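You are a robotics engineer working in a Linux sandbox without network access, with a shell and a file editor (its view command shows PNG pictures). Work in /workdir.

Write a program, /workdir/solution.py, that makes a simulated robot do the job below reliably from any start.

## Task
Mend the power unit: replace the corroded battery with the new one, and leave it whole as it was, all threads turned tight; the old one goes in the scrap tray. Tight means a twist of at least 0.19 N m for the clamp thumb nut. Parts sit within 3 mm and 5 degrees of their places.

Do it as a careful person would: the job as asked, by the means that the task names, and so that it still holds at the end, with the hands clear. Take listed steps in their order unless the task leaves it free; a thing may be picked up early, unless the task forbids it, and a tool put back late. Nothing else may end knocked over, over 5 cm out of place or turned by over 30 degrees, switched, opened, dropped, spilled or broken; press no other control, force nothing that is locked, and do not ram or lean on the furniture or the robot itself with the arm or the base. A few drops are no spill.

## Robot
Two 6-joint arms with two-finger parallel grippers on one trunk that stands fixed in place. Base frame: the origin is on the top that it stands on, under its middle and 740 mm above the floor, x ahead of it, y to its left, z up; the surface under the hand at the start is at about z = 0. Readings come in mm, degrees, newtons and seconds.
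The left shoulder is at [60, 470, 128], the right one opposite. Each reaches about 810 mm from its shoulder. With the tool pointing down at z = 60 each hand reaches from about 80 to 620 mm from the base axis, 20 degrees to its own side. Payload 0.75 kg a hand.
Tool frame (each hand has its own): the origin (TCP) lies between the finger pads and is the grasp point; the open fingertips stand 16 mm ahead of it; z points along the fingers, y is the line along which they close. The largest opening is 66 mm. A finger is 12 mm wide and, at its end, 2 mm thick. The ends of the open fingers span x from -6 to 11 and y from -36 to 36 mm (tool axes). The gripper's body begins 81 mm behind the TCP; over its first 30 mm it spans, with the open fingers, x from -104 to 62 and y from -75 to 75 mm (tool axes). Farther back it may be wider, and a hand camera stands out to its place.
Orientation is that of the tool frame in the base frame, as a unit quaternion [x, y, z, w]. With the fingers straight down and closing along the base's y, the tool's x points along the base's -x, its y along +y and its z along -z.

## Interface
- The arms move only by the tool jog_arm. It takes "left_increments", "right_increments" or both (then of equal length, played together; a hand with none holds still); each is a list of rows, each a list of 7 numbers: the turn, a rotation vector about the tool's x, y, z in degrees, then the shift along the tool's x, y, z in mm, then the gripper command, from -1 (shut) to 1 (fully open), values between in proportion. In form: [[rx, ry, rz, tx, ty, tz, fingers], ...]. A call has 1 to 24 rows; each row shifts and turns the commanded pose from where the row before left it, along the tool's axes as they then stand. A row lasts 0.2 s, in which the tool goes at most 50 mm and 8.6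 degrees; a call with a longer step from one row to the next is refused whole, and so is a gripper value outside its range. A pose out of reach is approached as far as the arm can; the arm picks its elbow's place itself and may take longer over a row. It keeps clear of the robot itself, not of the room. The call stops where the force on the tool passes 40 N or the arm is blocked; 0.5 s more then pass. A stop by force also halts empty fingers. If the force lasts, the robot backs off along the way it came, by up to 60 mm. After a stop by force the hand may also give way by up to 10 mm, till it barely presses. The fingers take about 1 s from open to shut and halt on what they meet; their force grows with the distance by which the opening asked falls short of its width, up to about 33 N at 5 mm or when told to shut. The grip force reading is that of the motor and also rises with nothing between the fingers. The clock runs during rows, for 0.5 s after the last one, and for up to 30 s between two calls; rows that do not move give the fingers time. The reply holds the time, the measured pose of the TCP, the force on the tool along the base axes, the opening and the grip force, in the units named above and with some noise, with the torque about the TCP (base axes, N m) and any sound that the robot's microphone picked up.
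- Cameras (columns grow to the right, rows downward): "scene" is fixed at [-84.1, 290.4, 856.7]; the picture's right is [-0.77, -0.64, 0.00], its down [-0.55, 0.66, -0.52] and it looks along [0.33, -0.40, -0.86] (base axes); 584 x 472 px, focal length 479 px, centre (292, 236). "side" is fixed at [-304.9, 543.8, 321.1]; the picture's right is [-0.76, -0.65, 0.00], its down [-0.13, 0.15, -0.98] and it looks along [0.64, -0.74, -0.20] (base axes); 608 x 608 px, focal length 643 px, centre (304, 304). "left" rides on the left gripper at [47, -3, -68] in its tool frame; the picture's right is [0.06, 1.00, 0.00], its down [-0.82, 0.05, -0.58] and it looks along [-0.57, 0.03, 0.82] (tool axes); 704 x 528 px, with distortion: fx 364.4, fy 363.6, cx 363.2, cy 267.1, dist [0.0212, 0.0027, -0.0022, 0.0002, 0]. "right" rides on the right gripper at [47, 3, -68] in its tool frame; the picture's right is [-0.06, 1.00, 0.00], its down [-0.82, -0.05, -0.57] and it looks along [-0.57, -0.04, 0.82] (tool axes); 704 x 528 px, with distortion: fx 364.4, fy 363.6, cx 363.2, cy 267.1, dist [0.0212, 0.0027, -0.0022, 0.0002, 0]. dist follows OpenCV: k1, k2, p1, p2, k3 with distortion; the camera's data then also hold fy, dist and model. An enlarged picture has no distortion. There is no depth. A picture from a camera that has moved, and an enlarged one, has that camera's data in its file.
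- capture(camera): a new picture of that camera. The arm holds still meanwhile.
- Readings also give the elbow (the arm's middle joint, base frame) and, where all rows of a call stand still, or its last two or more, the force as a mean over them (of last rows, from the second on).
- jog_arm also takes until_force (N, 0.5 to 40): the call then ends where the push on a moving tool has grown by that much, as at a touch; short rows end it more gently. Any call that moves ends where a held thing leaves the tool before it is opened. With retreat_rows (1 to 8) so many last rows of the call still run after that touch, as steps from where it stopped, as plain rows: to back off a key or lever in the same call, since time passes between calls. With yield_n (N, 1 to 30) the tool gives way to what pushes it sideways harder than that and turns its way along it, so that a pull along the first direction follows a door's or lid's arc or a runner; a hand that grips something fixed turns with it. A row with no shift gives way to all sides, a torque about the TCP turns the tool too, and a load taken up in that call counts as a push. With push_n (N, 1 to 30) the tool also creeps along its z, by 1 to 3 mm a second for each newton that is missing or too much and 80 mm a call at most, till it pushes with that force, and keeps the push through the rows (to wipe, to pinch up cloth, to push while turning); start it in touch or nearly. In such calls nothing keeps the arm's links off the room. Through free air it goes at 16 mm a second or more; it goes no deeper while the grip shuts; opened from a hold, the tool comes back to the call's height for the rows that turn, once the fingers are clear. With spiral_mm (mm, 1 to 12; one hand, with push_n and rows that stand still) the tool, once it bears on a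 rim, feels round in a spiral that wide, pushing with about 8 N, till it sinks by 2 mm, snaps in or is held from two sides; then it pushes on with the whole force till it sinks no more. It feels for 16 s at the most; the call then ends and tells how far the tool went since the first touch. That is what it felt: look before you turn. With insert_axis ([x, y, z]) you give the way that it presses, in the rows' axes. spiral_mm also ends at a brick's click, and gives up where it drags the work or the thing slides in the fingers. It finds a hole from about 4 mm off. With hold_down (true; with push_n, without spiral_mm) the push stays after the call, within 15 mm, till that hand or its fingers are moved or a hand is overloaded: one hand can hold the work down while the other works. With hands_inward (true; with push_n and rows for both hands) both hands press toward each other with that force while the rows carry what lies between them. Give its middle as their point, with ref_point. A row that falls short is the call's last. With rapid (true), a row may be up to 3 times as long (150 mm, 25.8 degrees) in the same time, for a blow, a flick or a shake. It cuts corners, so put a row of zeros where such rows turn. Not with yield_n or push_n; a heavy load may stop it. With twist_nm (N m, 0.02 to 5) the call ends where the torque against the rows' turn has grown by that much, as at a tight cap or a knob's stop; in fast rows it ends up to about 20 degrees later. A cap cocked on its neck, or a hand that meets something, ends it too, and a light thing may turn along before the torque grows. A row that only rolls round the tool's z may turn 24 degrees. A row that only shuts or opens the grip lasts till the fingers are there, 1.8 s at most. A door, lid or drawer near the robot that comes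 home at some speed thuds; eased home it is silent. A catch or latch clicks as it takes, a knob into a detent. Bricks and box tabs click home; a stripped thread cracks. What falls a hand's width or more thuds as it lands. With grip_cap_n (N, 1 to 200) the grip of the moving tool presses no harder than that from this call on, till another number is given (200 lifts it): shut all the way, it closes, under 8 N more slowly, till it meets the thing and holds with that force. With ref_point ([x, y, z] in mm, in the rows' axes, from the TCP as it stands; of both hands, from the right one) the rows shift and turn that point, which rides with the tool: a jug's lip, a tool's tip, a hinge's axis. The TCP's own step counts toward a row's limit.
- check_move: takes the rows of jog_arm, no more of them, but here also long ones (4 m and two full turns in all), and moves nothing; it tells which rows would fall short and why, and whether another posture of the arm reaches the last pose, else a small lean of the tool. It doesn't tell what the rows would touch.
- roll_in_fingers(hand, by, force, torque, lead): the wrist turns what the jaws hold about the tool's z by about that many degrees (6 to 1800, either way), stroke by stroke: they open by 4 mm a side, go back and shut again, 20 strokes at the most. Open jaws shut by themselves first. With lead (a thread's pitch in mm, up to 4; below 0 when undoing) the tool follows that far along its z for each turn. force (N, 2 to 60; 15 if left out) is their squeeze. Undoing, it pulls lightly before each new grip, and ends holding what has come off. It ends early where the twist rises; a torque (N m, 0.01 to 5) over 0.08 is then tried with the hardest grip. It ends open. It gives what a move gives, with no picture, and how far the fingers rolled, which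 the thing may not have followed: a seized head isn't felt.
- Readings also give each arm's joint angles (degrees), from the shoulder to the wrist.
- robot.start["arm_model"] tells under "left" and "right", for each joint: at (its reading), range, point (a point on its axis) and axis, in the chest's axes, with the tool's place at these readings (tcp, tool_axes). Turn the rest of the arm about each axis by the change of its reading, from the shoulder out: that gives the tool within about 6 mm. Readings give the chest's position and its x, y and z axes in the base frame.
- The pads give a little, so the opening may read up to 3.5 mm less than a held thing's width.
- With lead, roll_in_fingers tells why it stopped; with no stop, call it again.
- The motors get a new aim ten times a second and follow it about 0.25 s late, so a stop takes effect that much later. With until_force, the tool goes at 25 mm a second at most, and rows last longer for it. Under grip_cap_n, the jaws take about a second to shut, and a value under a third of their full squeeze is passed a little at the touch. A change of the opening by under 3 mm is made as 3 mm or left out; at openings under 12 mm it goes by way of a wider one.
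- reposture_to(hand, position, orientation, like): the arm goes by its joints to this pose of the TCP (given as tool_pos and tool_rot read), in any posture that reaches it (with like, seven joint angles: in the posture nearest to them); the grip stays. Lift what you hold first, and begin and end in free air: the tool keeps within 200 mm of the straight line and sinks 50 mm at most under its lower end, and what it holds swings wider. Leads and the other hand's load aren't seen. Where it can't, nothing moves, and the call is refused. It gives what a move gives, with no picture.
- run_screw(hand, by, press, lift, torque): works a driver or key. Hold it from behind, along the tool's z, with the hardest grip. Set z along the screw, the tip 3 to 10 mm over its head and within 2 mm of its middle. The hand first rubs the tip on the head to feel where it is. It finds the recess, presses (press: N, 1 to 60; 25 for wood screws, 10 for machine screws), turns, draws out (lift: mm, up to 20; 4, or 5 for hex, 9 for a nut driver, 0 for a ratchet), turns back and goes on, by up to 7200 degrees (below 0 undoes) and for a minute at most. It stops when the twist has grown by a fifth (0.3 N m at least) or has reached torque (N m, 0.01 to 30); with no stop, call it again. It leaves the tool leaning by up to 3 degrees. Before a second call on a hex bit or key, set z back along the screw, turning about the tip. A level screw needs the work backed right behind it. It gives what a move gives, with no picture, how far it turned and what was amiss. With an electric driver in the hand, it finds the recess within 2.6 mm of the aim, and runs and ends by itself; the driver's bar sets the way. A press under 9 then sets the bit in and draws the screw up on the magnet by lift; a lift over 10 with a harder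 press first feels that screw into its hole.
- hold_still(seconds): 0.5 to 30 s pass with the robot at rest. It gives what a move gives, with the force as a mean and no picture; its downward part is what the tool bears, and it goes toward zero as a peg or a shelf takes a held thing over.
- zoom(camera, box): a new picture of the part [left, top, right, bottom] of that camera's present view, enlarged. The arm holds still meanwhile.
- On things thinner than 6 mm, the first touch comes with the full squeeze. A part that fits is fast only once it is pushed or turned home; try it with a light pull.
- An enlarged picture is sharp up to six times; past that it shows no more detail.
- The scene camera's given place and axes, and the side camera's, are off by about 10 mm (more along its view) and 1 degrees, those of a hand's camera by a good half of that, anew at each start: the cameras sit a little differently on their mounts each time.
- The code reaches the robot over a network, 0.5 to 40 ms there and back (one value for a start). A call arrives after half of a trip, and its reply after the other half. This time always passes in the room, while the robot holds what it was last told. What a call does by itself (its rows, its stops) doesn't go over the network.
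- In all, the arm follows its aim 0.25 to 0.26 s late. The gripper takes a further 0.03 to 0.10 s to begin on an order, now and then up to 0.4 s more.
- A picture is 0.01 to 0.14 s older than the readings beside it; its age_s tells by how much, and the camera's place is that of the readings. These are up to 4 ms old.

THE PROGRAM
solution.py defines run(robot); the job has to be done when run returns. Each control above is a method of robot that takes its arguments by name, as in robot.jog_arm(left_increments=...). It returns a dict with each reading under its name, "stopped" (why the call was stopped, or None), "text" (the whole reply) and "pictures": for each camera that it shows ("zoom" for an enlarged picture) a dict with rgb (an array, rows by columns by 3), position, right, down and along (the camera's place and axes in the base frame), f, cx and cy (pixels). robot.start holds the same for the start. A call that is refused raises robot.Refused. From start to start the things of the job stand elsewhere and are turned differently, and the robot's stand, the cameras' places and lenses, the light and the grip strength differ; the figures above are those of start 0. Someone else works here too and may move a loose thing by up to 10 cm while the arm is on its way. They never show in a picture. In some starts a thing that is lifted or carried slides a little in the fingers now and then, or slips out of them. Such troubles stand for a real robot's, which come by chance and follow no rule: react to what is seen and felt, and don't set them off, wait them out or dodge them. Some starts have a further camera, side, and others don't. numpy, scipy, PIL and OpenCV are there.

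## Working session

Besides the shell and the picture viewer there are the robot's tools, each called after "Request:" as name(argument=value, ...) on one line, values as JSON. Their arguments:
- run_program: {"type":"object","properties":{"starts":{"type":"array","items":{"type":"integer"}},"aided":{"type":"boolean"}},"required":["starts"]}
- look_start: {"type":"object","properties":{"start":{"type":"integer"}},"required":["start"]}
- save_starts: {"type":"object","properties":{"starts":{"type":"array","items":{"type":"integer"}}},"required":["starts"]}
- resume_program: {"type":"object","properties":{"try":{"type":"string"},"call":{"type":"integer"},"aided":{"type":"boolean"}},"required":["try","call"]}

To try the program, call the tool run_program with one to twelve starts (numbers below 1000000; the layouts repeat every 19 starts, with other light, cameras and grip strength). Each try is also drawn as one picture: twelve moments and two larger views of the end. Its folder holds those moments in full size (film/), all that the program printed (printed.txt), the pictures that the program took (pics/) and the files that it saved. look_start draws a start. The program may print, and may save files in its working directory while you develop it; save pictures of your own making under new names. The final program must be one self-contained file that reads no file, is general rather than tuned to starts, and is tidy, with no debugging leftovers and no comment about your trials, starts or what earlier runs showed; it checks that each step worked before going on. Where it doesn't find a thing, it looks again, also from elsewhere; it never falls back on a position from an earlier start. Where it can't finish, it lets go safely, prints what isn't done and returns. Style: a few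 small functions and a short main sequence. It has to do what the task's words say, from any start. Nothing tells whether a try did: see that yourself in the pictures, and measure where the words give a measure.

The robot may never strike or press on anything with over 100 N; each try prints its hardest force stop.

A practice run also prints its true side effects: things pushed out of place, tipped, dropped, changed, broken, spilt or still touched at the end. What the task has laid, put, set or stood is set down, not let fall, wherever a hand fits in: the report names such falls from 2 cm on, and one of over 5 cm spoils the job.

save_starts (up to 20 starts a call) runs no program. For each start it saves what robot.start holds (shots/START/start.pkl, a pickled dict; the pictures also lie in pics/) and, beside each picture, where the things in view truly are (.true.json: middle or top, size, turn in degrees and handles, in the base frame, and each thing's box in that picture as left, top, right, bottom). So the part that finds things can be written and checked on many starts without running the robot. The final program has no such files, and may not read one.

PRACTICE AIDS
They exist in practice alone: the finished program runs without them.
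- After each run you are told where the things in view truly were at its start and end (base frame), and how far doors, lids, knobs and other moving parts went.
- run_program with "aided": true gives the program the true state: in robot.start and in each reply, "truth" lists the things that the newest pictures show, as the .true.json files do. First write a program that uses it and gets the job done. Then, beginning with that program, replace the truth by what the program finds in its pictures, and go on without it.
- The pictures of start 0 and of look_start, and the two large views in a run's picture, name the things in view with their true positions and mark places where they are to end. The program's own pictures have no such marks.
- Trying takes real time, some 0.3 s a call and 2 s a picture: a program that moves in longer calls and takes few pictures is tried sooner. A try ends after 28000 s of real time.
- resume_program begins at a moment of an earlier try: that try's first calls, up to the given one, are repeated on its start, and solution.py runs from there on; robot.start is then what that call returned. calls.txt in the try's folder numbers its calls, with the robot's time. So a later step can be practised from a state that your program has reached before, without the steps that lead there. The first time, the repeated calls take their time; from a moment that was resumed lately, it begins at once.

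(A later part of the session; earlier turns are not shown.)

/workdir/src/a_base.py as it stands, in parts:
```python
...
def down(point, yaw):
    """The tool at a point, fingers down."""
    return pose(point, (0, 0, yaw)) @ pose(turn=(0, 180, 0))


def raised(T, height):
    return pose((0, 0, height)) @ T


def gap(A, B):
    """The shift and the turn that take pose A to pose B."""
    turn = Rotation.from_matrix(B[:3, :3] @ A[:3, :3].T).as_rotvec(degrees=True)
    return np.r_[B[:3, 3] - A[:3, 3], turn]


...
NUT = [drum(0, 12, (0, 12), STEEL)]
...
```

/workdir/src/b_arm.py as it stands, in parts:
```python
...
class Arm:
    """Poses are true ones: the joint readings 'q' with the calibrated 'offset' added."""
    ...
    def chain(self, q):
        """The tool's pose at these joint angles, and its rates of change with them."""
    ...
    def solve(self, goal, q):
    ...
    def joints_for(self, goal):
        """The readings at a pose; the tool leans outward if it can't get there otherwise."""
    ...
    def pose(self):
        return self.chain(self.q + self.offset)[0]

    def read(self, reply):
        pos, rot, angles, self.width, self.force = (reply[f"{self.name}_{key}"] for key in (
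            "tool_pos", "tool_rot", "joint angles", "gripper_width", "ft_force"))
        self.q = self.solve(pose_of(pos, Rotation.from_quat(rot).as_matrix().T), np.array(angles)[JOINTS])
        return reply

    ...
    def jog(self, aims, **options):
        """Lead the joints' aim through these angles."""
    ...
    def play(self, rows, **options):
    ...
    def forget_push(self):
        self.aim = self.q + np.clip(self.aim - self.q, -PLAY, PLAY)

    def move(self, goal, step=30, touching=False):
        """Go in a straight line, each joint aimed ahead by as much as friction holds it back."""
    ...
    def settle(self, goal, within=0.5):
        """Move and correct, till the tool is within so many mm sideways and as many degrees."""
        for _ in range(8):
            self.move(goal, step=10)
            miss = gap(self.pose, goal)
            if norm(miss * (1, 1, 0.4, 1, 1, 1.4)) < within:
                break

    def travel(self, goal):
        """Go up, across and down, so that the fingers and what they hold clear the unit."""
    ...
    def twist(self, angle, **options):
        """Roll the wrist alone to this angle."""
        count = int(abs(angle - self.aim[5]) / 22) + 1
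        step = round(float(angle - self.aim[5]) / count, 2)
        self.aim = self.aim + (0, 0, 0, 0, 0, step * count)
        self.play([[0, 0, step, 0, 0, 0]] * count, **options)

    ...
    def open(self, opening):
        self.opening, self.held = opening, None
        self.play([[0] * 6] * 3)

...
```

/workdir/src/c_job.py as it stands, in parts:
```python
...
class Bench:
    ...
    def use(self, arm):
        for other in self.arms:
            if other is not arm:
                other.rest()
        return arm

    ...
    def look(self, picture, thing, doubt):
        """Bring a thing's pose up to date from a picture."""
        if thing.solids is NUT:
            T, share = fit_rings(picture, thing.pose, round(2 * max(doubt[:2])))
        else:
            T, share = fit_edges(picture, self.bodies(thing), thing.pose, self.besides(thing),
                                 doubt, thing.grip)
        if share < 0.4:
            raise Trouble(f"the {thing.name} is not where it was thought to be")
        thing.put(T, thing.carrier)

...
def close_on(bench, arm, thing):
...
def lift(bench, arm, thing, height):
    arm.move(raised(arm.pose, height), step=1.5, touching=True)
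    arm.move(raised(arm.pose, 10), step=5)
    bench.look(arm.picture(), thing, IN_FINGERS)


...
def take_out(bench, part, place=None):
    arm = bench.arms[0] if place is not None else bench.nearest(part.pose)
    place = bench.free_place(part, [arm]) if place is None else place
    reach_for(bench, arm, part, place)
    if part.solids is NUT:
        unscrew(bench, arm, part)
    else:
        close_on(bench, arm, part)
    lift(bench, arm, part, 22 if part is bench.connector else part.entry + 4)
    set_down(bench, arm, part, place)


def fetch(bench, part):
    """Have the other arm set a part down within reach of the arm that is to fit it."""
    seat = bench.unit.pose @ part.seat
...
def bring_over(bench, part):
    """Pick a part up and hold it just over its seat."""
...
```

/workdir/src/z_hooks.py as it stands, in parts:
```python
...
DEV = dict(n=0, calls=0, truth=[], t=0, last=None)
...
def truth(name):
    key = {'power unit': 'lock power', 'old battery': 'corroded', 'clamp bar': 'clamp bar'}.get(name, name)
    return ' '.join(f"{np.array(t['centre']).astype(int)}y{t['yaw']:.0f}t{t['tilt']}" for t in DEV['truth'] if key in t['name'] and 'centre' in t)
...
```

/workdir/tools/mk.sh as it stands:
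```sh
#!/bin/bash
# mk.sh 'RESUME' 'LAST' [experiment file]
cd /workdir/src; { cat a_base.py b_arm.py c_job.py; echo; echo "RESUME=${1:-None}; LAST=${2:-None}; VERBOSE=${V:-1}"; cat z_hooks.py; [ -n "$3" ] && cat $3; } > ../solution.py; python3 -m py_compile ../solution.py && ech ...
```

View /tmp/a.png

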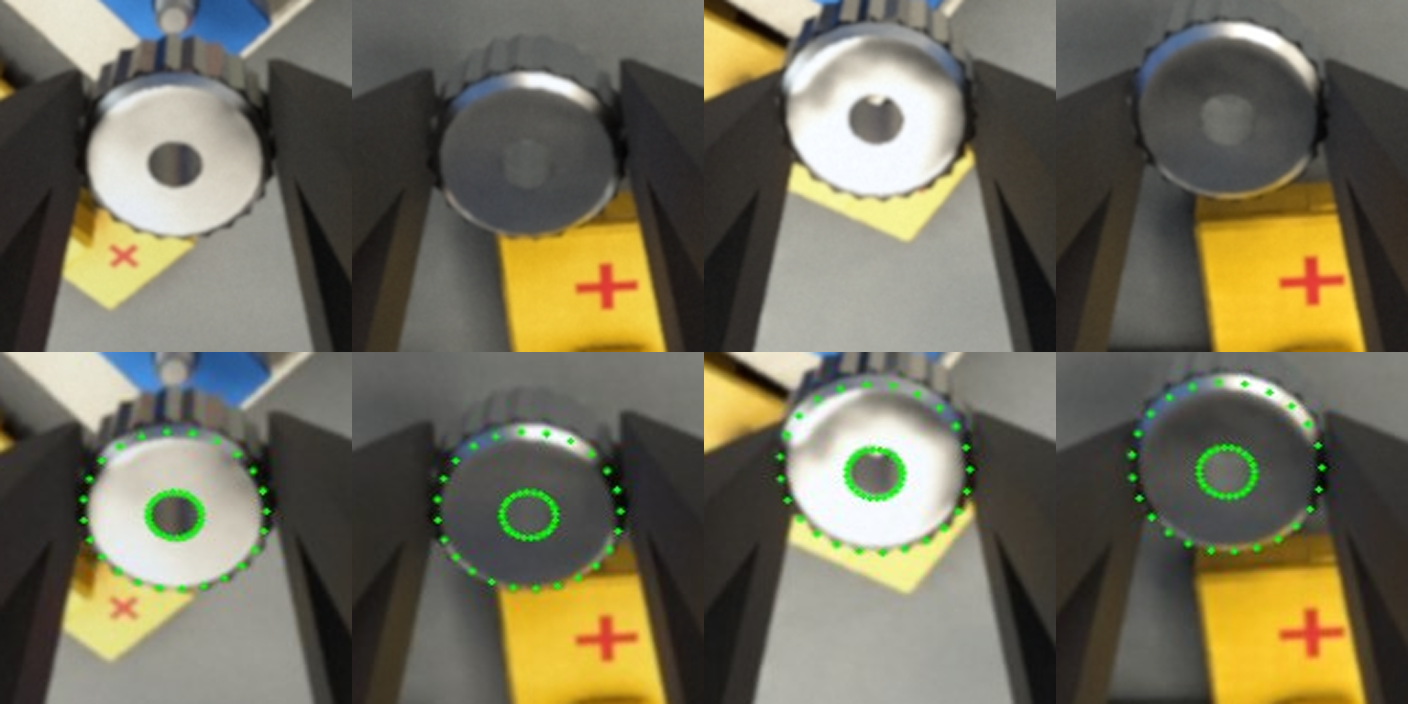

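```bash
cd /workdir; python3 - <<'EOF'
s=open('src/c_job.py').read()
s=s.replace("        if share < 0.4:","        if share < (0.25 if thing.solids is NUT else 0.4):")
s=s.replace('''    close_on(bench, arm, part)
    lift(bench, arm, part, 5)

    def over''','''    if part.solids is NUT:
        angle = arm.aim[5]
        arm.twist(angle - 90 * np.sign(angle))
        arm.open(0)
        arm.open(40)
        arm.twist(angle)
    close_on(bench, arm, part)
    lift(bench, arm, part, 5)

    def over''')
open('src/c_job.py','w').write(s)
EOF
tools/mk.sh '("017_start0","nut0")' None
```

```text
built
```

Request:
resume_program(try="017_start0", call=107, aided=true)

```text
start 0: the program ran to its end; ended at 591 s after 335 calls; force stops 0; side effects: pu nut0 is still touched; picture: runs/024_start0/film.png
truly, at the start (base frame, mm): new battery middle [218.0, 176.0, 28.0], turned 94.0 degrees; battery clamp bar middle [213.0, -80.0, 64.0], turned -90.0 degrees; clamp thumb nut middle [213.0, -12.0, 75.0], turned -90.0 degrees; clamp thumb nut middle [213.0, -148.0, 75.0], turned -90.0 degrees; battery connector middle [242.0, -80.0, 72.0], turned -90.0 degrees; corroded battery middle [213.0, -80.0, 35.0], turned -90.0 degrees; scrap tray top [251.0, -340.0, 4.0], turned -90.0 degrees; lock power unit middle [241.0, -50.0, 39.0], turned -90.0 degrees; leaflet middle [501.0, -3.0, 133.0], turned -98.0 degrees; scrap tray middle [251.0, -340.0, 15.0], turned -90.0 degrees
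truly, at the end (base frame, mm): new battery middle [213.0, -80.0, 35.0], turned -91.0 degrees; battery clamp bar middle [213.0, -80.0, 64.0], turned -90.0 degrees; clamp thumb nut middle [208.0, -11.0, 87.0], turned -82.0 degrees; clamp thumb nut middle [143.0, -246.0, 6.0], turned -124.0 degrees; battery connector middle [131.0, -173.0, 13.0], turned -89.0 degrees; corroded battery middle [252.0, -342.0, 32.0], turned -90.0 degrees; scrap tray top [251.0, -340.0, 4.0], turned -90.0 degrees; lock power unit middle [241.0, -50.0, 39.0], turned -90.0 degrees; scrap tray middle [251.0, -340.0, 15.0], turned -90.0 degrees; leaflet middle [501.0, -3.0, 133.0], turned -98.0 degrees
358 clamp bar q0.81 d [ 0.   0.4 -0.7  0.3  0.  -0. ] at [215.5 -83.2 103.8   0.4   0.3  -0.3] [210 -82 109]y-90t1
  L027 #358 power uni q0.86 d [ 1.4 -0.1  0.4 -0.1  0.  -0.1] at [218.9 -82.3   0.3  -0.    0.1  -0.5] [241 -50  39]y-90t0
   settle right 8 [-0.   0.4  1.2  0.3 -0.2  0.3]
  L028 #367 power uni q0.81 d [-1.1 -0.5 -0.1 -0.   0.   0. ] at [217.8 -82.8   0.2  -0.1   0.2  -0.5] [241 -50  39]y-90t0
   settle right 8 [ 1.   2.6  2.   0.5 -0.3 -0.1]
   lower [ 0.   1.1 -1.   0.6 -0.2  0.3] F [-1.1, -1.0, 15.2]
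seated [ 0.1  1.3 -1.   0.6 -0.2  0.3]
== NUT1 call 393 t 533.6 cpu 8
  L029 #398 thumb nut q0.78 d [-1.3  0.5  0.   0.   0.   0. ] at [139.   48.8  -2.1   0.1  -0.2  89.3] [135  53   6]y145t0 [ 143 -246    6]y-124t0
   settle left 4 [-0.3 -0.2 -0.4 -0.  -0.2 -0.4]
  L030 #404 thumb nut q0.64 d [-0.8 -0.7  0.   0.   0.   0. ] at [139.7  48.   -2.1   0.1  -0.2  89.3] [135  53   6]y145t0 [ 143 -246    6]y-124t0
   settle left 5 [-0.5 -0.1 -0.6 -0.1  0.2 -0.1]
   closed left 22.9 [   0.7    0.    21.7 -127.3 -127.3    0. ]
  L031 #417 thumb nut q0.46 d [ 1.  -0.5  0.  -0.   0.  -0. ] at [139.4  49.7   6.3   0.7  -0.5  90.3] [134  54  15]y144t1 [ 143 -246    6]y-124t0
  L032 #420 thumb nut q0.47 d [ 0.2 -0.2  0.   0.  -0.  -0. ] at [217.3 -14.1 107.4  -0.4   0.    0.1] [211 -12 116]y54t1 [ 143 -246    6]y-124t0
  L033 #420 power uni q0.77 d [ 0.7  0.1 -0.1 -0.  -0.1  0.1] at [218.5 -82.7   0.   -0.1   0.1  -0.4] [241 -50  39]y-90t0
   settle left 7 [-0.6  0.3 -0.1 -0.   0.  -0.1]
  L034 #428 power uni q0.78 d [ 0.1  0.1  0.1 -0.  -0.1  0.1] at [218.6 -82.6   0.1  -0.1  -0.   -0.3] [241 -50  39]y-90t0
   settle left 4 [ 0.2 -0.1 -0.1 -0.  -0.1 -0.1]
   lower [-0.7 -0.2 -0.3 -0.1 -0.  -0. ] F [1.3, -0.6, 8.6]
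seated [-0.7 -0.3  5.7 -0.1 -0.  -0. ]
   back [-0.2 -1.2 27.4]
   forth [-2.4 -0.4 27.3]
      pull 2 [-1.1  1.   1.3] [-0.1, 0.8, -2.3]
      pull 4 [-2.   0.8  2.3] [0.2, 0.1, -2.2]
      pull 6 [-2.3  1.4  4.2] [0.5, -0.5, -3.0]
trouble: the thread has not caught
TROUBLE the thread has not caught call 442
  File "solution.py", line 872, in persist
    return step()
  File "solution.py", line 889, in <lambda>
    ("NUT1", lambda: put_in(bench, bench.nuts[1])), ("NUT0", lambda: put_in(bench, bench.nuts[0])),
                     ~~~~~~^^^^^^^^^^^^^^^^^^^^^^
  File "solution.py", line 862, in put_in
    return screw_on(bench, arm, part)
  File "solution.py", line 790, in screw_on
    raise Trouble("the thread has not caught")

== end call 442
```

```bash
cd /workdir; cat runs/$(ls runs | tail -1)/printed.txt
```

```text
== nut0 call 107 t 0 cpu 0
   place thumb nut [ -67.9 -169.3    0. ] 0.2 s
  L001 #111 power uni q0.90 d [ 2.2 -1.6  0.3  0.  -0.1 -0.2] at [220.1 -82.3  -0.1   0.1  -0.1  -0.6] [241 -50  39]y-90t0
   settle right 4 [ 0.2 -0.4 -1.4  0.   0.1  0.1]
  L002 #117 power uni q0.92 d [-1.1  0.  -0.5 -0.1  0.   0.1] at [219.  -82.3  -0.6   0.   -0.1  -0.5] [241 -50  39]y-90t0
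   settle right 1 [-0.5  0.3  0.7  0.1 -0.   0.1]
   stroke -1 [ 218.1 -151.    87.5] 22.9 0.683003692188521 [-0.8, -2.7, 9.2] [0.03, -0.2, 0.0]
   stroke -1 [ 217.6 -151.6   88.2] 22.9 0.7391855186367593 [-1.2, -4.2, 6.5] [0.11, -0.19, -0.04]
   stroke -1 [ 217.8 -151.7   89.4] 22.9 1.1147790495580523 [1.2, -0.6, 7.5] [0.05, -0.08, -0.02]
   stroke -1 [ 217.5 -151.7   91. ] 22.9 0.9315562175523837 [-0.2, -2.0, 7.3] [-0.03, -0.1, -0.05]
   stroke -1 [ 217.7 -151.4   91.5] 22.9 0.8459272201122303 [-1.0, -4.1, 0.1] [0.11, -0.12, -0.04]
   stroke -1 [ 217.9 -151.6   92.7] 22.9 0.8407608266731188 [-0.1, -1.4, 3.4] [0.12, -0.14, -0.05]
      pull 2 [-0.1  0.   0.1] [1.8, 2.0, -11.5]
   stroke -1 [ 218.5 -150.6   93.4] 22.9 0.4699358993002818 [1.6, 1.5, 1.8] [-0.13, 0.0, 0.02]
      pull 2 [-0.2  0.1  0.1] [1.3, 0.9, -3.1]
      pull 4 [-0.2 -0.   1.2] [2.3, 1.9, -3.2]
      pull 6 [-0.5 -0.5  2.9] [0.4, 1.0, -3.9]
      pull 8 [-0.4 -0.6  5. ] [0.3, 0.7, -3.2]
  L003 #160 thumb nut q0.63 d [ 0.7  0.5  0.  -0.   0.  -0. ] at [ 218.5 -152.1   94.6   -1.1   -1.3 -130.3] [213 -12  75]y-90t0 [ 212 -149  102]y17t2
  L004 #163 thumb nut q0.42 d [ 0.   0.2  0.  -0.  -0.  -0. ] at [ 150.4 -249.6   16.2   -0.1    0.3   -0.4] [213 -12  75]y-90t0 [ 142 -247   24]y-123t1
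   lower [ 0.2  0.3 -2.1  0.4 -0.3 -0.4] F [0.2, -2.5, 21.0]
== nut1 call 172 t 264.3 cpu 2
   place thumb nut [-79.  132.3  90. ] 0.0 s
  L005 #176 power uni q0.78 d [-2.4  1.6  1.1  0.   0.1 -0.1] at [216.7 -80.6   0.5   0.    0.   -0.6] [241 -50  39]y-90t0
   settle right 1 [ 0.3  0.6  0.   0.2  0.  -0.1]
  L006 #179 power uni q0.83 d [-0.3 -1.7 -0.7 -0.   0.   0. ] at [216.4 -82.3  -0.2  -0.    0.   -0.5] [241 -50  39]y-90t0
   settle right 2 [ 0.4  0.  -1.4 -0.1 -0.1  0.1]
   stroke -1 [217.6 -13.5  86.1] 23.7 0.8472630187167738 [-0.5, 3.7, 5.6] [-0.13, -0.14, 0.0]
   stroke -1 [216.5 -14.6  86.5] 22.9 0.8598409276466157 [-2.0, -3.7, 3.9] [0.05, -0.1, -0.05]
   stroke -1 [216.3 -15.2  87.1] 22.9 0.7738262869129642 [-1.0, -1.8, 7.4] [0.1, -0.2, -0.04]
   stroke -1 [216.4 -15.   88.3] 22.9 0.8880808266886504 [-0.1, -2.2, 5.3] [0.04, -0.1, -0.03]
   stroke -1 [216.4 -14.9  89.5] 22.9 1.016843279216232 [-0.8, -3.6, 0.3] [0.12, -0.18, -0.05]
   stroke -1 [216.4 -15.3  90.7] 22.9 0.9460103621728706 [-0.4, -0.7, 1.5] [-0.07, 0.05, -0.03]
      pull 2 [-0.  0.  0.] [-1.2, -1.4, -8.3]
      pull 4 [-0. -0. -0.] [-1.4, 0.1, -14.2]
   stroke -1 [216.3 -15.   92.1] 22.9 1.0867188429726866 [0.1, -2.2, 5.7] [0.03, -0.07, -0.02]
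      pull 2 [-0.1 -0.3  1.6] [-0.5, -3.3, -2.1]
      pull 4 [0.3 0.7 3.2] [-0.1, -1.3, -2.3]
      pull 6 [ 0.2 -0.1  3.6] [-0.6, -1.0, -2.7]
      pull 8 [-0.  -0.5  4.5] [0.3, 0.3, -2.1]
  L007 #225 thumb nut q0.66 d [0.5 0.  0.  0.  0.  0. ] at [ 215.9  -15.8   88.8   -1.7   -1.8 -123.6] [213 -12  97]y22t2 [ 143 -246    6]y-124t0
  L008 #230 thumb nut q0.48 d [ 0.5  0.   0.   0.   0.  -0. ] at [139.6  52.7  16.6   0.2   0.1  89.7] [135  55  25]y145t0 [ 143 -246    6]y-124t0
   lower [-0.5 -0.  -2.1  0.2 -0.1 -0.2] F [-0.5, -1.6, 8.2]
== bar call 237 t 374.8 cpu 3
   place clamp bar [-146.4  -77.7    0. ] 0.1 s
  L009 #241 power uni q0.91 d [ 2.9 -0.9 -0.2  0.1 -0.1  0.2] at [219.2 -83.1  -0.4   0.1  -0.1  -0.4] [241 -50  39]y-90t0
   settle right 5 [ 0.2 -0.3  0.1 -0.1  0.   0. ]
  L010 #248 power uni q0.86 d [-1.   0.7  0.4  0.1  0.1 -0. ] at [218.2 -82.5  -0.    0.2   0.   -0.4] [241 -50  39]y-90t0
   settle right 2 [ 0.4 -0.2  0.8  0.2 -0.1 -0.2]
   closed right 16.6 [   0.3   -0.    18.9  127.3 -127.3   -0. ]
  L011 #254 clamp bar q0.93 d [-0.5 -0.  -0.5 -1.   0.1  0.1] at [216.7 -83.2  76.4  -1.3   0.5  -0.5] [212 -81  82]y-90t1
  L012 #258 clamp bar q0.94 d [ 0.   0.6  0.3 -0.4 -0.  -0.1] at [  70.3 -158.2   17.7    0.5   -0.2   -0.2] [  63 -154   23]y-90t1
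   lower [ 0.5 -1.1 -0.2 -0.2  0.  -0.3] F [-0.1, -5.5, 9.1]
== old call 265 t 406.7 cpu 5
  L013 #269 power uni q0.90 d [ 1.8  0.3 -0.5 -0.1 -0.1 -0.1] at [220.  -82.2  -0.5   0.1  -0.1  -0.5] [241 -50  39]y-90t0
   settle right 5 [ 0.3 -0.2 -1.1 -0.2  0.2  0.1]
  L014 #276 power uni q0.74 d [-2.2  0.4  0.2  0.1 -0.   0. ] at [217.8 -81.7  -0.3   0.1  -0.1  -0.4] [241 -50  39]y-90t0
   settle right 4 [-0.5  0.5 -0.3  0.   0.  -0.2]
   closed right 42.5 [   0.6   -0.    47.9  127.3 -127.3   -0. ]
  L015 #284 old batte q0.60 d [-0.3 -0.5 -0.5 -0.3 -0.2 -0.3] at [216.5 -85.5  16.2  -1.8   0.2  -0.7] [212 -82  44]y-90t2
  L016 #288 old batte q0.66 d [ 0.4 -0.1 -0.1 -0.  -0.5  0.1] at [ 258.5 -341.5   19.7    0.3   -0.7   -0.5] [ 250 -340   49]y-90t1
   lower [ 0.1 -1.5  0.4 -0.   0.1 -0.4] F [-3.8, -3.5, 9.7]
== NEW call 294 t 437.6 cpu 6
  L017 #298 new batte q0.61 d [-3.3  1.8  0.5 -0.2 -0.1 -0.4] at [127.3 -69.4  -1.7  -0.6  -0.2  -0.7] [122 -67  28]y-90t0
   settle right 5 [ 0.8  0.   0.9  0.1  0.  -0.1]
  L018 #305 new batte q0.74 d [-0.4 -1.7  1.1  0.1 -0.   0.1] at [126.9 -71.1  -0.6  -0.5  -0.3  -0.6] [122 -67  28]y-90t0
   settle right 2 [-0.5  0.3 -1.2 -0.1 -0.   0.1]
   closed right 42.5 [  -0.1    0.    45.6  127.3 -127.3   -0. ]
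  L019 #311 new batte q0.71 d [-0.6  0.9 -0.2  0.9  0.2 -0.4] at [125.8 -78.    1.   -1.6   0.2  -0.6] [121 -74  29]y-90t2
  L020 #315 new batte q0.67 d [ 0.1 -0.2 -0.  -0.2 -0.1 -0. ] at [218.8 -79.   46.    0.4  -0.2  -0.2] [214 -77  75]y-90t0
  L021 #315 power uni q0.87 d [-0.3 -0.7 -0.5 -0.1  0.3  0. ] at [217.5 -82.4  -0.9  -0.    0.1  -0.4] [241 -50  39]y-90t0
   settle right 4 [-0.2 -0.2 -1.2 -0.   0.4  0.2]
  L022 #320 power uni q0.75 d [ 0.1  0.2  0.7  0.1 -0.  -0. ] at [217.6 -82.2  -0.1   0.1   0.1  -0.4] [241 -50  39]y-90t0
   settle right 5 [-0.4 -0.2 -0.  -0.  -0.1 -0.2]
   lower [ 0.5  1.8  7.9  0.5 -0.3 -0.1] F [1.0, -2.9, 11.0]
seated [ 0.8  2.2  7.9  0.5 -0.3 -0.1]
== BAR call 335 t 478.7 cpu 7
  L023 #340 clamp bar q1.00 d [ 2.5 -1.5 -1.4 -0.6 -0.  -0.1] at [  72.9 -162.7   -1.6   -0.8    0.    -0.9] [  64 -157    5]y-91t0
   settle right 4 [ 0.3 -0.   0.9  0.   0.1  0.2]
  L024 #346 clamp bar q0.92 d [-2.   0.7  1.9  0.1  0.   0. ] at [  70.9 -162.     0.3   -0.7    0.    -0.9] [  64 -157    5]y-91t0
   settle right 5 [ 0.7 -0.2  0.3 -0.1  0.1 -0.1]
   closed right 16.6 [   0.7   -0.    20.2  127.3 -127.3   -0. ]
  L025 #355 clamp bar q0.95 d [-0.5  1.3  0.2 -0.4  0.1 -0.1] at [  72.8 -159.6   15.4   -0.8   -0.2   -1.1] [  66 -155   20]y-91t0
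  L026 #358 clamp bar q0.81 d [ 0.   0.4 -0.7  0.3  0.  -0. ] at [215.5 -83.2 103.8   0.4   0.3  -0.3] [210 -82 109]y-90t1
  L027 #358 power uni q0.86 d [ 1.4 -0.1  0.4 -0.1  0.  -0.1] at [218.9 -82.3   0.3  -0.    0.1  -0.5] [241 -50  39]y-90t0
   settle right 8 [-0.   0.4  1.2  0.3 -0.2  0.3]
  L028 #367 power uni q0.81 d [-1.1 -0.5 -0.1 -0.   0.   0. ] at [217.8 -82.8   0.2  -0.1   0.2  -0.5] [241 -50  39]y-90t0
   settle right 8 [ 1.   2.6  2.   0.5 -0.3 -0.1]
   lower [ 0.   1.1 -1.   0.6 -0.2  0.3] F [-1.1, -1.0, 15.2]
seated [ 0.1  1.3 -1.   0.6 -0.2  0.3]
== NUT1 call 393 t 533.6 cpu 8
  L029 #398 thumb nut q0.78 d [-1.3  0.5  0.   0.   0.   0. ] at [139.   48.8  -2.1   0.1  -0.2  89.3] [135  53   6]y145t0 [ 143 -246    6]y-124t0
   settle left 4 [-0.3 -0.2 -0.4 -0.  -0.2 -0.4]
  L030 #404 thumb nut q0.64 d [-0.8 -0.7  0.   0.   0.   0. ] at [139.7  48.   -2.1   0.1  -0.2  89.3] [135  53   6]y145t0 [ 143 -246    6]y-124t0
   settle left 5 [-0.5 -0.1 -0.6 -0.1  0.2 -0.1]
   closed left 22.9 [   0.7    0.    21.7 -127.3 -127.3    0. ]
  L031 #417 thumb nut q0.46 d [ 1.  -0.5  0.  -0.   0.  -0. ] at [139.4  49.7   6.3   0.7  -0.5  90.3] [134  54  15]y144t1 [ 143 -246    6]y-124t0
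  L032 #420 thumb nut q0.47 d [ 0.2 -0.2  0.   0.  -0.  -0. ] at [217.3 -14.1 107.4  -0.4   0.    0.1] [211 -12 116]y54t1 [ 143 -246    6]y-124t0
  L033 #420 power uni q0.77 d [ 0.7  0.1 -0.1 -0.  -0.1  0.1] at [218.5 -82.7   0.   -0.1   0.1  -0.4] [241 -50  39]y-90t0
   settle left 7 [-0.6  0.3 -0.1 -0.   0.  -0.1]
  L034 #428 power uni q0.78 d [ 0.1  0.1  0.1 -0.  -0.1  0.1] at [218.6 -82.6   0.1  -0.1  -0.   -0.3] [241 -50  39]y-90t0
   settle left 4 [ 0.2 -0.1 -0.1 -0.  -0.1 -0.1]
   lower [-0.7 -0.2 -0.3 -0.1 -0.  -0. ] F [1.3, -0.6, 8.6]
seated [-0.7 -0.3  5.7 -0.1 -0.  -0. ]
   back [-0.2 -1.2 27.4]
   forth [-2.4 -0.4 27.3]
      pull 2 [-1.1  1.   1.3] [-0.1, 0.8, -2.3]
      pull 4 [-2.   0.8  2.3] [0.2, 0.1, -2.2]
      pull 6 [-2.3  1.4  4.2] [0.5, -0.5, -3.0]
trouble: the thread has not caught
TROUBLE the thread has not caught call 442
  File "solution.py", line 872, in persist
    return step()
  File "solution.py", line 889, in <lambda>
    ("NUT1", lambda: put_in(bench, bench.nuts[1])), ("NUT0", lambda: put_in(bench, bench.nuts[0])),
                     ~~~~~~^^^^^^^^^^^^^^^^^^^^^^
  File "solution.py", line 862, in put_in
    return screw_on(bench, arm, part)
  File "solution.py", line 790, in screw_on
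    raise Trouble("the thread has not caught")

== end call 442
```

```bash
cd /workdir; cat > src/x1.py <<'EOF'
def experiment(bench):
    nut = bench.nuts[1]
    nut.place[2, 3] = 0
    arm = bring_over(bench, nut); r = bench.robot
    print('place', gap(pose(), nut.place))
    seat = bench.unit.pose @ nut.seat
    def say(tag):
        rep = DEV['reply']
        print('%-10s' % tag, gap(seat, arm.pose)[:3], 'w', arm.width, 'F', arm.force, 't', rep['time'], truth('thumb nut'))
    def shot(tag):
        p = r.capture(camera=arm.name)['pictures'][arm.name]; cv2.imwrite(tag + '.png', p['rgb'][:, :, ::-1]); print(truth('thumb nut'))
    base = arm.pose.copy(); base[:2, 3] = seat[:2, 3]
    for off in ((0, 0), (2, 0), (0, -2.5), (-3, 2)):
        arm.settle(pose((*off, 0)) @ base); say('over'); shot('o')
        try: print(arm.play([[0] * 6] * 3, push_n=8, spiral_mm=4)[-400:])
        except Trouble as e: print('stop', e)
        say('spiral'); shot('s%d%d' % off)
        arm.forget_push()
        arm.move(raised(arm.pose, 6)); say('up')
EOF
tools/mk.sh '("024_start0","NUT1")' None x1.py
```

```text
built
```

Request:
resume_program(try="024_start0", call=393, aided=true)

```text
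start 0: the program ran to its end; ended at 648 s after 82 calls; force stops 0; side effects: pu nut0 is still touched; picture: runs/025_start0/film.png
truly, at the start (base frame, mm): new battery middle [218.0, 176.0, 28.0], turned 94.0 degrees; battery clamp bar middle [213.0, -80.0, 64.0], turned -90.0 degrees; clamp thumb nut middle [213.0, -12.0, 75.0], turned -90.0 degrees; clamp thumb nut middle [213.0, -148.0, 75.0], turned -90.0 degrees; battery connector middle [242.0, -80.0, 72.0], turned -90.0 degrees; corroded battery middle [213.0, -80.0, 35.0], turned -90.0 degrees; scrap tray top [251.0, -340.0, 4.0], turned -90.0 degrees; lock power unit middle [241.0, -50.0, 39.0], turned -90.0 degrees; leaflet middle [501.0, -3.0, 133.0], turned -98.0 degrees; scrap tray middle [251.0, -340.0, 15.0], turned -90.0 degrees
truly, at the end (base frame, mm): new battery middle [211.0, -78.0, 35.0], turned -91.0 degrees; battery clamp bar middle [210.0, -78.0, 64.0], turned -91.0 degrees; clamp thumb nut middle [212.0, -10.0, 82.0], turned 54.0 degrees; clamp thumb nut middle [143.0, -246.0, 6.0], turned -124.0 degrees; battery connector middle [131.0, -173.0, 13.0], turned -89.0 degrees; corroded battery middle [252.0, -342.0, 32.0], turned -90.0 degrees; scrap tray top [251.0, -340.0, 4.0], turned -90.0 degrees; lock power unit middle [239.0, -48.0, 39.0], turned -91.0 degrees; scrap tray middle [251.0, -340.0, 15.0], turned -90.0 degrees; leaflet middle [501.0, -3.0, 133.0], turned -98.0 degrees
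8 [-0.7 -0.  -1.1  0.   0.1 -0.3]
over       [ 1.3 -0.  28.7] w 22.9 F [1.3, -6.5, 0.5] t 596.9 [214 -12  86]y54t0 [ 143 -246    6]y-124t0
[214 -12  86]y54t0 [ 143 -246    6]y-124t0
    #452 jog_arm  ['the left tool went since the first touch: [-1.9, 1.7, -2.3]', 'stopped in row 3 (left hand): it sank and bears again, or is held from two sides; the commanded pose is now the measured one']
stop stopped in row 3 (left hand): it sank and bears again, or is held from two sides; the commanded pose is now the measured one
spiral     [-0.1  0.7 23.2] w 22.9 F [0.4, -2.7, 4.5] t 610.7 [212 -11  81]y54t0 [ 143 -246    6]y-124t0
[212 -11  81]y54t0 [ 143 -246    6]y-124t0
up         [-0.6  1.8 26.9] w 22.9 F [0.1, -1.2, -3.3] t 611.7 [212 -10  84]y54t0 [ 143 -246    6]y-124t0
   settle left 5 [-0.   0.4 -0.5  0.1  0.1 -0. ]
over       [-0.  -2.1 29.3] w 22.9 F [1.1, -3.9, -0.6] t 615.4 [212 -13  87]y54t2 [ 143 -246    6]y-124t0
[212 -13  87]y54t2 [ 143 -246    6]y-124t0
    #461 jog_arm  ['the left tool went since the first touch: [7.2, 5.5, 0.1]']
que: [-0.02, 0.03, 0.01]
right_gripper_width: 33.7
right_grasp_force: 0.0
right_joint angles: [-3.6, -30.7, 0.0, 113.0, 5.3, 100.8, 0.3]
right_elbow: [-42.1, -464.1, 416.1]
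left joints allow a turn about the tool's z of: [150.0, -190.0]
the left tool went since the first touch: [7.2, 5.5, 0.1]
chest position: [-0.0, 0.1, 128.1]
chest axes: [[1.0, 0.0, 0.0001], [0.0, 1.0, 0.0], [-0.0001, 0.0, 1.0]]
spiral     [ 8.8  1.9 25.4] w 22.9 F [-2.2, 7.3, 8.2] t 627.5 [221 -10  83]y54t0 [ 143 -246    6]y-124t0
[221 -10  83]y54t0 [ 143 -246    6]y-124t0
up         [ 8.6  2.7 27.5] w 22.9 F [-0.6, 2.1, -2.2] t 628.3 [221  -9  85]y55t1 [ 143 -246    6]y-124t0
   settle left 8 [ 0.2 -0.2  0.6  0.1 -0.2  0. ]
over       [-2.8  1.8 30.4] w 22.9 F [0.8, -5.0, -1.0] t 634.5 [209  -9  88]y54t2 [ 143 -246    6]y-124t0
[209  -9  88]y54t2 [ 143 -246    6]y-124t0
    #473 jog_arm  ['the left tool went since the first touch: [1.5, 3.4, -2.3]', 'stopped in row 3 (left hand): it sank and bears again, or is held from two sides; the commanded pose is now the measured one']
stop stopped in row 3 (left hand): it sank and bears again, or is held from two sides; the commanded pose is now the measured one
spiral     [-0.4  1.7 23. ] w 22.9 F [1.2, -2.9, 7.4] t 647.2 [212 -10  81]y54t0 [ 143 -246    6]y-124t0
[212 -10  81]y54t0 [ 143 -246    6]y-124t0
up         [-0.7  1.8 23.4] w 22.9 F [0.6, -2.4, -2.9] t 647.9 [212 -10  81]y54t0 [ 143 -246    6]y-124t0
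```

```bash
cd /workdir; cat runs/$(ls runs | tail -1)/printed.txt | grep -v '^right\|^chest\|^left'
```

```text
  L001 #398 thumb nut q0.79 d [-1.5  1.5  0.   0.   0.   0. ] at [138.   48.6  -0.    0.1  -0.2  89.3] [135  53   6]y145t0 [ 143 -246    6]y-124t0
   settle left 5 [-0.4 -0.8 -0.6  0.1  0.1 -0.2]
  L002 #405 thumb nut q0.71 d [-0.5 -0.5  0.   0.   0.   0. ] at [138.5  48.   -0.    0.1  -0.2  89.3] [135  53   6]y145t0 [ 143 -246    6]y-124t0
   settle left 2 [ 0.2  0.3 -0.6 -0.1  0.1  0.2]
   closed left 22.9 [   0.7    0.    17.7 -127.3 -127.3    0. ]
  L003 #415 thumb nut q0.36 d [ 1.  0.  0. -0. -0.  0.] at [137.7  51.7   6.    1.6  -1.   89.8] [134  56  12]y144t2 [ 143 -246    6]y-124t0
  L004 #418 thumb nut q0.42 d [ 0.3 -0.2  0.  -0.   0.  -0. ] at [215.3 -14.4 107.7  -0.4   0.5  -0.2] [209 -13 114]y54t1 [ 143 -246    6]y-124t0
  L005 #418 power uni q0.78 d [ 0.4 -0.3 -0.1 -0.  -0.1 -0.1] at [218.2 -83.2   0.1  -0.1   0.   -0.6] [241 -50  39]y-90t0
   settle left 8 [ 0.1  1.2 -1.4  0.4 -0.  -0.3]
  L006 #427 power uni q0.78 d [ 0.5  0.5  0.1 -0.1 -0.1  0.3] at [218.7 -82.7   0.2  -0.1  -0.   -0.2] [241 -50  39]y-90t0
   settle left 8 [-0.8 -0.4  1.1 -0.1 -0.   0.1]
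place [   0.4    1.2   17.7 -127.3 -127.3    0. ]
   settle left 3 [ 0.1 -0.1 -0.1  0.1 -0.1 -0.2]
over       [ 0.1 -0.1 29.7] w 22.9 F [-0.7, 2.1, -1.0] t 579.5 [212 -12  87]y54t0 [ 143 -246    6]y-124t0
[212 -12  87]y54t0 [ 143 -246    6]y-124t0
    #440 jog_arm  ['the left tool went since the first touch: [-1.0, 1.2, -2.4]', 'stopped in row 3 (left hand): it sank and bears again, or is held from two sides; the commanded pose is now the measured one']
stop stopped in row 3 (left hand): it sank and bears again, or is held from two sides; the commanded pose is now the measured one
spiral     [ 0.5 -0.5 23.2] w 22.9 F [0.5, -1.7, 2.0] t 590.3 [213 -12  81]y54t0 [ 143 -246    6]y-124t0
[213 -12  81]y54t0 [ 143 -246    6]y-124t0
up         [ 0.1  0.1 26.6] w 22.9 F [1.3, -1.9, -2.8] t 591.1 [212 -11  84]y54t0 [ 143 -246    6]y-124t0
   settle left 8 [-0.7 -0.  -1.1  0.   0.1 -0.3]
over       [ 1.3 -0.  28.7] w 22.9 F [1.3, -6.5, 0.5] t 596.9 [214 -12  86]y54t0 [ 143 -246    6]y-124t0
[214 -12  86]y54t0 [ 143 -246    6]y-124t0
    #452 jog_arm  ['the left tool went since the first touch: [-1.9, 1.7, -2.3]', 'stopped in row 3 (left hand): it sank and bears again, or is held from two sides; the commanded pose is now the measured one']
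stop stopped in row 3 (left hand): it sank and bears again, or is held from two sides; the commanded pose is now the measured one
spiral     [-0.1  0.7 23.2] w 22.9 F [0.4, -2.7, 4.5] t 610.7 [212 -11  81]y54t0 [ 143 -246    6]y-124t0
[212 -11  81]y54t0 [ 143 -246    6]y-124t0
up         [-0.6  1.8 26.9] w 22.9 F [0.1, -1.2, -3.3] t 611.7 [212 -10  84]y54t0 [ 143 -246    6]y-124t0
   settle left 5 [-0.   0.4 -0.5  0.1  0.1 -0. ]
over       [-0.  -2.1 29.3] w 22.9 F [1.1, -3.9, -0.6] t 615.4 [212 -13  87]y54t2 [ 143 -246    6]y-124t0
[212 -13  87]y54t2 [ 143 -246    6]y-124t0
    #461 jog_arm  ['the left tool went since the first touch: [7.2, 5.5, 0.1]']
que: [-0.02, 0.03, 0.01]
the left tool went since the first touch: [7.2, 5.5, 0.1]
spiral     [ 8.8  1.9 25.4] w 22.9 F [-2.2, 7.3, 8.2] t 627.5 [221 -10  83]y54t0 [ 143 -246    6]y-124t0
[221 -10  83]y54t0 [ 143 -246    6]y-124t0
up         [ 8.6  2.7 27.5] w 22.9 F [-0.6, 2.1, -2.2] t 628.3 [221  -9  85]y55t1 [ 143 -246    6]y-124t0
   settle left 8 [ 0.2 -0.2  0.6  0.1 -0.2  0. ]
over       [-2.8  1.8 30.4] w 22.9 F [0.8, -5.0, -1.0] t 634.5 [209  -9  88]y54t2 [ 143 -246    6]y-124t0
[209  -9  88]y54t2 [ 143 -246    6]y-124t0
    #473 jog_arm  ['the left tool went since the first touch: [1.5, 3.4, -2.3]', 'stopped in row 3 (left hand): it sank and bears again, or is held from two sides; the commanded pose is now the measured one']
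stop stopped in row 3 (left hand): it sank and bears again, or is held from two sides; the commanded pose is now the measured one
spiral     [-0.4  1.7 23. ] w 22.9 F [1.2, -2.9, 7.4] t 647.2 [212 -10  81]y54t0 [ 143 -246    6]y-124t0
[212 -10  81]y54t0 [ 143 -246    6]y-124t0
up         [-0.7  1.8 23.4] w 22.9 F [0.6, -2.4, -2.9] t 647.9 [212 -10  81]y54t0 [ 143 -246    6]y-124t0
```

```bash
cd /workdir; cat > src/t_log.py <<'EOF'
import sys, pickle, numpy as np
sys.path.insert(0, '/workdir')
src = open('/workdir/src/a_base.py').read() + open('/workdir/src/b_arm.py').read(); exec(src)
np.set_printoptions(precision=2, suppress=True, linewidth=220, sign=' ', floatmode='fixed')
class R: start = pickle.load(open('/workdir/shots/0/start.pkl', 'rb'))
def load(f):
    out = []
    with open(f, 'rb') as fh:
        while True:
            try: out.append(pickle.load(fh))
            except EOFError: return out
def series(run, name):
    """true commanded joints (up to the unknown first pose) and measured joints"""
    arm = Arm(R, name); cmd = None; out = []
    for n, k, kw, r in load(f'/workdir/runs/{run}/log.pkl'):
        arm.read(r); rows = kw.get(name + '_increments')
        if rows is None: continue
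        if cmd is None or r['stopped']: cmd = arm.chain(arm.q)[0]; known = bool(r['stopped'])
        else:
            for row in rows: cmd = cmd @ pose(row[3:6], row[:3])
        out.append((n, r['time'], len(rows), arm.solve(cmd, arm.q), arm.q.copy(), np.array(arm.force), arm.pose[:3, 3], known))
    return out
if __name__ == '__main__':
    prev = None
    for n, t, m, a, q, F, p, known in series(sys.argv[1], sys.argv[2]):
        if prev is not None and int(sys.argv[3]) <= n <= int(sys.argv[4]): print(n, '%.1f' % t, m, 'K' if known else ' ', 'da', (a - prev[0])[:5], 'dq', (q - prev[1])[:5], 'a-q', (a - q)[:5], 'F', F.round(0).astype(int))
        prev = a, q
EOF
python3 src/t_log.py 025_start0 left 416 474
```

```text
416 561.2 5   da [-0.14 -7.08 -7.90 -0.09 14.89] dq [-0.19 -6.75 -8.33  0.09 15.03] a-q [-0.05 -2.85  0.18  0.62 -0.28] F [ 1  0 -3]
417 564.5 14   da [ -7.50  17.02 -25.88   0.43   8.74] dq [ -7.20  14.80 -25.90   0.42   9.13] a-q [-0.35 -0.63  0.20  0.63 -0.67] F [-3  6 -2]
419 566.0 3   da [ 0.07  1.19  3.27 -0.49 -3.92] dq [-0.09  0.95  2.93 -0.33 -3.99] a-q [-0.19 -0.40  0.53  0.47 -0.60] F [ 1 -1  2]
420 566.8 1   da [ 0.18  0.17  0.10 -0.17  0.03] dq [-0.02  0.03  0.42 -0.10 -0.40] a-q [ 0.02 -0.25  0.22  0.40 -0.17] F [ 1  0  2]
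421 567.5 1   da [ 0.14  0.15 -0.47 -0.06  0.44] dq [ 0.05  0.14  0.05 -0.05 -0.03] a-q [ 0.11 -0.24 -0.30  0.39  0.30] F [-2  3  0]
422 568.2 1   da [ 0.09  0.01 -0.38 -0.01  0.47] dq [ 0.13  0.13 -0.18 -0.15  0.53] a-q [ 0.07 -0.37 -0.50  0.53  0.24] F [-2  6 -1]
423 568.9 1   da [-0.05 -1.69 -0.22  0.20 -0.33] dq [ 0.07 -0.03 -0.71  0.09  0.16] a-q [-0.05 -2.03 -0.02  0.64 -0.25] F [ 0  3 -1]
424 569.7 1   da [-0.15 -0.10  0.50  0.04 -0.22] dq [ 0.01  0.02  0.10  0.10 -0.18] a-q [-0.21 -2.15  0.38  0.58 -0.29] F [ 1 -5  0]
425 570.4 1   da [-0.11 -0.12  0.39 -0.19 -0.04] dq [-0.00 -0.02  0.54 -0.30 -0.10] a-q [-0.31 -2.25  0.24  0.69 -0.24] F [ 1 -7  0]
426 571.1 1   da [-0.11 -0.10 -0.45  0.25  0.33] dq [-0.11 -0.00 -0.04  0.12  0.23] a-q [-0.31 -2.35 -0.17  0.82 -0.14] F [ 0  1 -2]
428 572.2 1   da [ 0.00 -0.20  0.91  0.01 -0.86] dq [-0.00  0.03  0.12  0.14 -0.35] a-q [-0.31 -2.58  0.63  0.69 -0.64] F [ 1 -7  0]
429 573.0 1   da [ 0.01 -0.25  0.37 -0.13 -0.37] dq [-0.04 -0.13  0.38 -0.00 -0.25] a-q [-0.27 -2.69  0.62  0.56 -0.77] F [ 1 -5  0]
430 573.7 1   da [ 0.04 -0.11 -0.02 -0.06 -0.12] dq [ 0.01 -0.08  0.44 -0.13 -0.55] a-q [-0.24 -2.72  0.16  0.63 -0.34] F [ 1 -7 -1]
431 574.4 1   da [ 0.03 -0.06 -0.43  0.19  0.42] dq [-0.03 -0.04  0.02  0.27  0.26] a-q [-0.18 -2.73 -0.30  0.55 -0.19] F [ 0  0 -3]
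432 575.1 1   da [ 0.10  0.01 -0.47 -0.20  0.16] dq [-0.01  0.01 -1.23 -0.21  0.81] a-q [-0.07 -2.74  0.46  0.55 -0.84] F [ 0  1 -2]
433 575.9 1   da [ 0.08 -0.01  0.76 -0.00 -0.65] dq [ 0.01 -0.08  0.66 -0.12 -0.77] a-q [-0.01 -2.66  0.56  0.67 -0.72] F [ 4 -7  0]
434 576.6 1   da [ 0.08  1.72  0.02  0.19  0.38] dq [ 0.05 -0.05  0.27  0.17  0.08] a-q [ 0.02 -0.89  0.31  0.69 -0.42] F [-1  4 -2]
435 577.3 1   da [-0.00  0.13 -0.47 -0.20  0.06] dq [ 0.10  0.05 -0.26 -0.06  0.12] a-q [-0.09 -0.81  0.11  0.55 -0.48] F [ 0  0  0]
436 578.0 1   da [-0.32 -0.02  0.43  0.01 -0.02] dq [-0.09 -0.01  0.31 -0.10 -0.25] a-q [-0.32 -0.82  0.22  0.66 -0.25] F [ 1 -2  1]
437 578.8 1   da [-0.15 -0.03 -0.43  0.19  0.21] dq [-0.02 -0.01 -0.07  0.00  0.07] a-q [-0.45 -0.84 -0.14  0.85 -0.10] F [-2  5 -1]
438 579.5 1   da [-0.13 -0.02 -0.17  0.11  0.14] dq [-0.10  0.06 -0.30  0.01  0.23] a-q [-0.48 -0.92 -0.01  0.95 -0.19] F [-1  2 -1]
440 590.3 3 K da [ 0.40  0.73  1.60 -0.84 -1.92] dq [-0.07 -0.19  1.59  0.11 -2.11] a-q [ 0.00  0.00  0.00  0.00  0.00] F [ 0 -2  2]
442 591.1 1 K da [-0.00 -1.69 -0.98  0.00  1.16] dq [ 0.00 -0.02 -0.61  0.07  0.99] a-q [-0.00 -1.67 -0.36 -0.07  0.16] F [ 1 -2 -3]
443 591.9 1 K da [-0.26  1.99 -1.15 -0.11  1.17] dq [-0.05  0.00 -1.04 -0.14  1.24] a-q [-0.21  0.32 -0.47 -0.05  0.09] F [-1  5 -2]
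444 592.6 1 K da [-0.11  0.28 -0.07  0.19 -0.34] dq [-0.13 -0.03 -0.30  0.10  0.01] a-q [-0.20  0.63 -0.24  0.05 -0.26] F [-2  6 -1]
445 593.3 1 K da [ 0.00  0.30  0.47 -0.20 -0.11] dq [-0.03  0.17  0.09 -0.15 -0.31] a-q [-0.16  0.76  0.15 -0.00 -0.05] F [-1  4  0]
446 594.0 1 K da [ 0.04  0.13  0.15  0.20  0.34] dq [-0.02  0.15  0.10  0.11  0.22] a-q [-0.10  0.75  0.19  0.08  0.07] F [ 0  0  1]
447 594.8 1 K da [ 0.13 -0.02  0.05 -0.02 -0.00] dq [ 0.04  0.03  0.00 -0.10  0.02] a-q [-0.01  0.69  0.23  0.17  0.04] F [ 0 -1  1]
448 595.5 1 K da [ 0.02 -1.69  0.02  0.09 -0.01] dq [ 0.04  0.07 -0.10  0.11  0.23] a-q [-0.03 -1.07  0.35  0.15 -0.20] F [ 1 -4  0]
449 596.2 1 K da [-0.02 -0.12  0.14 -0.01 -0.32] dq [ 0.04  0.05 -0.08 -0.00  0.04] a-q [-0.09 -1.24  0.57  0.14 -0.56] F [ 0 -4  0]
450 596.9 1 K da [-0.16 -0.15  0.19 -0.02 -0.28] dq [-0.01 -0.11  0.32  0.05 -0.38] a-q [-0.24 -1.28  0.44  0.06 -0.45] F [ 1 -6  0]
452 610.7 3 K da [ 0.28 -0.40  3.57  0.14 -4.07] dq [ 0.05 -1.69  4.01  0.20 -4.53] a-q [ 0.00  0.00  0.00  0.00  0.00] F [ 0 -3  4]
454 611.7 1 K da [-0.00 -1.71 -0.94  0.00  1.14] dq [ 0.05 -0.38 -0.08 -0.10  0.51] a-q [-0.05 -1.34 -0.86  0.10  0.63] F [ 0 -1 -3]
455 612.4 1 K da [ 0.29  4.00 -4.76 -0.38  4.42] dq [ 0.10  1.61 -4.92 -0.29  4.39] a-q [ 0.14  1.05 -0.71  0.02  0.66] F [-3  6 -2]
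456 613.1 1 K da [ 0.06  0.79  0.48  0.20 -0.00] dq [ 0.08  0.87 -0.11  0.06  0.13] a-q [ 0.12  0.97 -0.12  0.16  0.53] F [-1  3  0]
457 614.0 1 K da [-0.02 -1.68  0.27  0.05 -0.33] dq [ 0.05  0.01  0.01  0.12  0.17] a-q [ 0.04 -0.72  0.14  0.08  0.02] F [ 1 -1 -1]
458 614.7 1 K da [-0.16 -0.07  0.27 -0.20 -0.29] dq [-0.02 -0.03  0.30 -0.00 -0.27] a-q [-0.09 -0.76  0.10 -0.12  0.01] F [ 1 -6  0]
459 615.4 1 K da [-0.05 -0.05 -0.03 -0.06 -0.02] dq [-0.09 -0.05  0.06 -0.00 -0.02] a-q [-0.05 -0.77  0.01 -0.18  0.01] F [ 1 -4 -1]
461 627.5 3 K da [ 0.00 -0.00  0.00 -0.00 -0.00] dq [-1.09 -1.80  3.89  0.02 -4.34] a-q [ 1.04  1.04 -3.88 -0.20  4.35] F [-2  7  8]
463 628.3 1 K da [ 0.02 -1.71 -1.11 -0.04  1.12] dq [ 0.04 -0.04 -0.36 -0.11  0.71] a-q [ 1.02 -0.63 -4.64 -0.13  4.76] F [-1  2 -2]
464 629.2 2 K da [ 1.25  2.35 -1.57  0.10  2.76] dq [ 1.05  0.85 -1.06 -0.09  2.11] a-q [ 1.23  0.87 -5.15  0.07  5.41] F [-2  6 -2]
465 630.0 1 K da [ 0.21 -1.43 -0.98  0.08  0.83] dq [ 0.26  0.19 -1.29 -0.04  1.27] a-q [ 1.18 -0.75 -4.83  0.19  4.97] F [ 0  2 -2]
466 630.7 1 K da [-0.18 -0.40  0.79  0.15 -0.60] dq [ 0.01  0.00 -0.06  0.00  0.05] a-q [ 0.99 -1.15 -3.99  0.34  4.31] F [ 1 -3 -1]
467 631.4 1 K da [-0.06 -0.42  0.89  0.15 -0.69] dq [-0.02 -0.05  0.39  0.47 -0.47] a-q [ 0.96 -1.51 -3.49  0.01  4.09] F [ 2 -6  0]
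468 632.1 1 K da [-0.04 -0.32  0.41 -0.31 -0.16] dq [-0.03 -0.15  0.93 -0.01 -0.78] a-q [ 0.95 -1.68 -4.02 -0.29  4.71] F [ 1 -7  1]
469 633.0 1 K da [-0.02 -0.10 -0.62 -0.31  0.64] dq [-0.13 -0.08  0.12 -0.26  0.23] a-q [ 1.06 -1.70 -4.76 -0.34  5.12] F [ 1 -3 -2]
470 633.8 1 K da [ 0.18  0.01 -0.78 -0.06  0.42] dq [ 0.06 -0.08 -0.59 -0.32  0.58] a-q [ 1.18 -1.61 -4.95 -0.09  4.95] F [ 0  0 -2]
471 634.5 1 K da [ 0.06  0.01 -0.06  0.25 -0.35] dq [ 0.15  0.05 -0.25 -0.01 -0.05] a-q [ 1.08 -1.65 -4.77  0.18  4.66] F [ 1 -5 -1]
473 647.2 3 K da [-1.55  0.32  8.51  0.37 -9.48] dq [-0.47 -1.33  3.75  0.54 -4.82] a-q [ 0.00  0.00  0.00  0.00  0.00] F [ 1 -3  7]
```

```bash
cd /workdir; cat > src/x1.py <<'EOF'
def experiment(bench):
    np.set_printoptions(precision=2, suppress=True, linewidth=220, sign=' ', floatmode='fixed')
    rng = np.random.default_rng(1)
    A = np.array([0.3, 0, 0.7, 0.3, 0.55, 0.25])
    for arm, y in ((bench.arms[1], 68), (bench.arms[0], -68)):
        bench.use(arm)
        for mode, pattern in (('slow', np.repeat([1, -.85, .7, -.55, .4, -.25, 0], 2)), ('fast', np.array([1.5, -1.35, 1.2, -1.05, .9, -.8, .7, -.6, .5, -.4, .3, 0]))):
            for k in range(5):
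                goal = bench.unit.pose @ down((rng.uniform(-3, 3), y + rng.uniform(-3, 3), 125), 90 if y > 0 else -90)
                arm.travel(raised(goal, 25)); arm.move(raised(goal, 5))
                qg = arm.joints_for(goal); mask = np.array([1, 0, 1, 1, 1, 1]); out = []
                def err(): q = arm.q.copy(); q[1] = qg[1]; return gap(goal, arm.chain(q + arm.offset)[0])[:2]
                out.append(err())
                centre = arm.aim * (1 - mask) + qg * mask
                for it in range(3):
                    arm.jog([centre + A * p for p in pattern]); out.append(err())
                    if it < 2: centre = centre + (qg - arm.q) * mask
                for it in range(3):
                    aim = arm.aim.copy(); aim[1] += 0.35; arm.jog([aim])
                out.append(err())
                print(arm.name, mode, *out, 'b', (centre - qg) * mask, 'z', gap(goal, arm.pose)[2:5])
EOF
tools/mk.sh '("024_start0","NUT1")' None x1.py
```

```text
built
```

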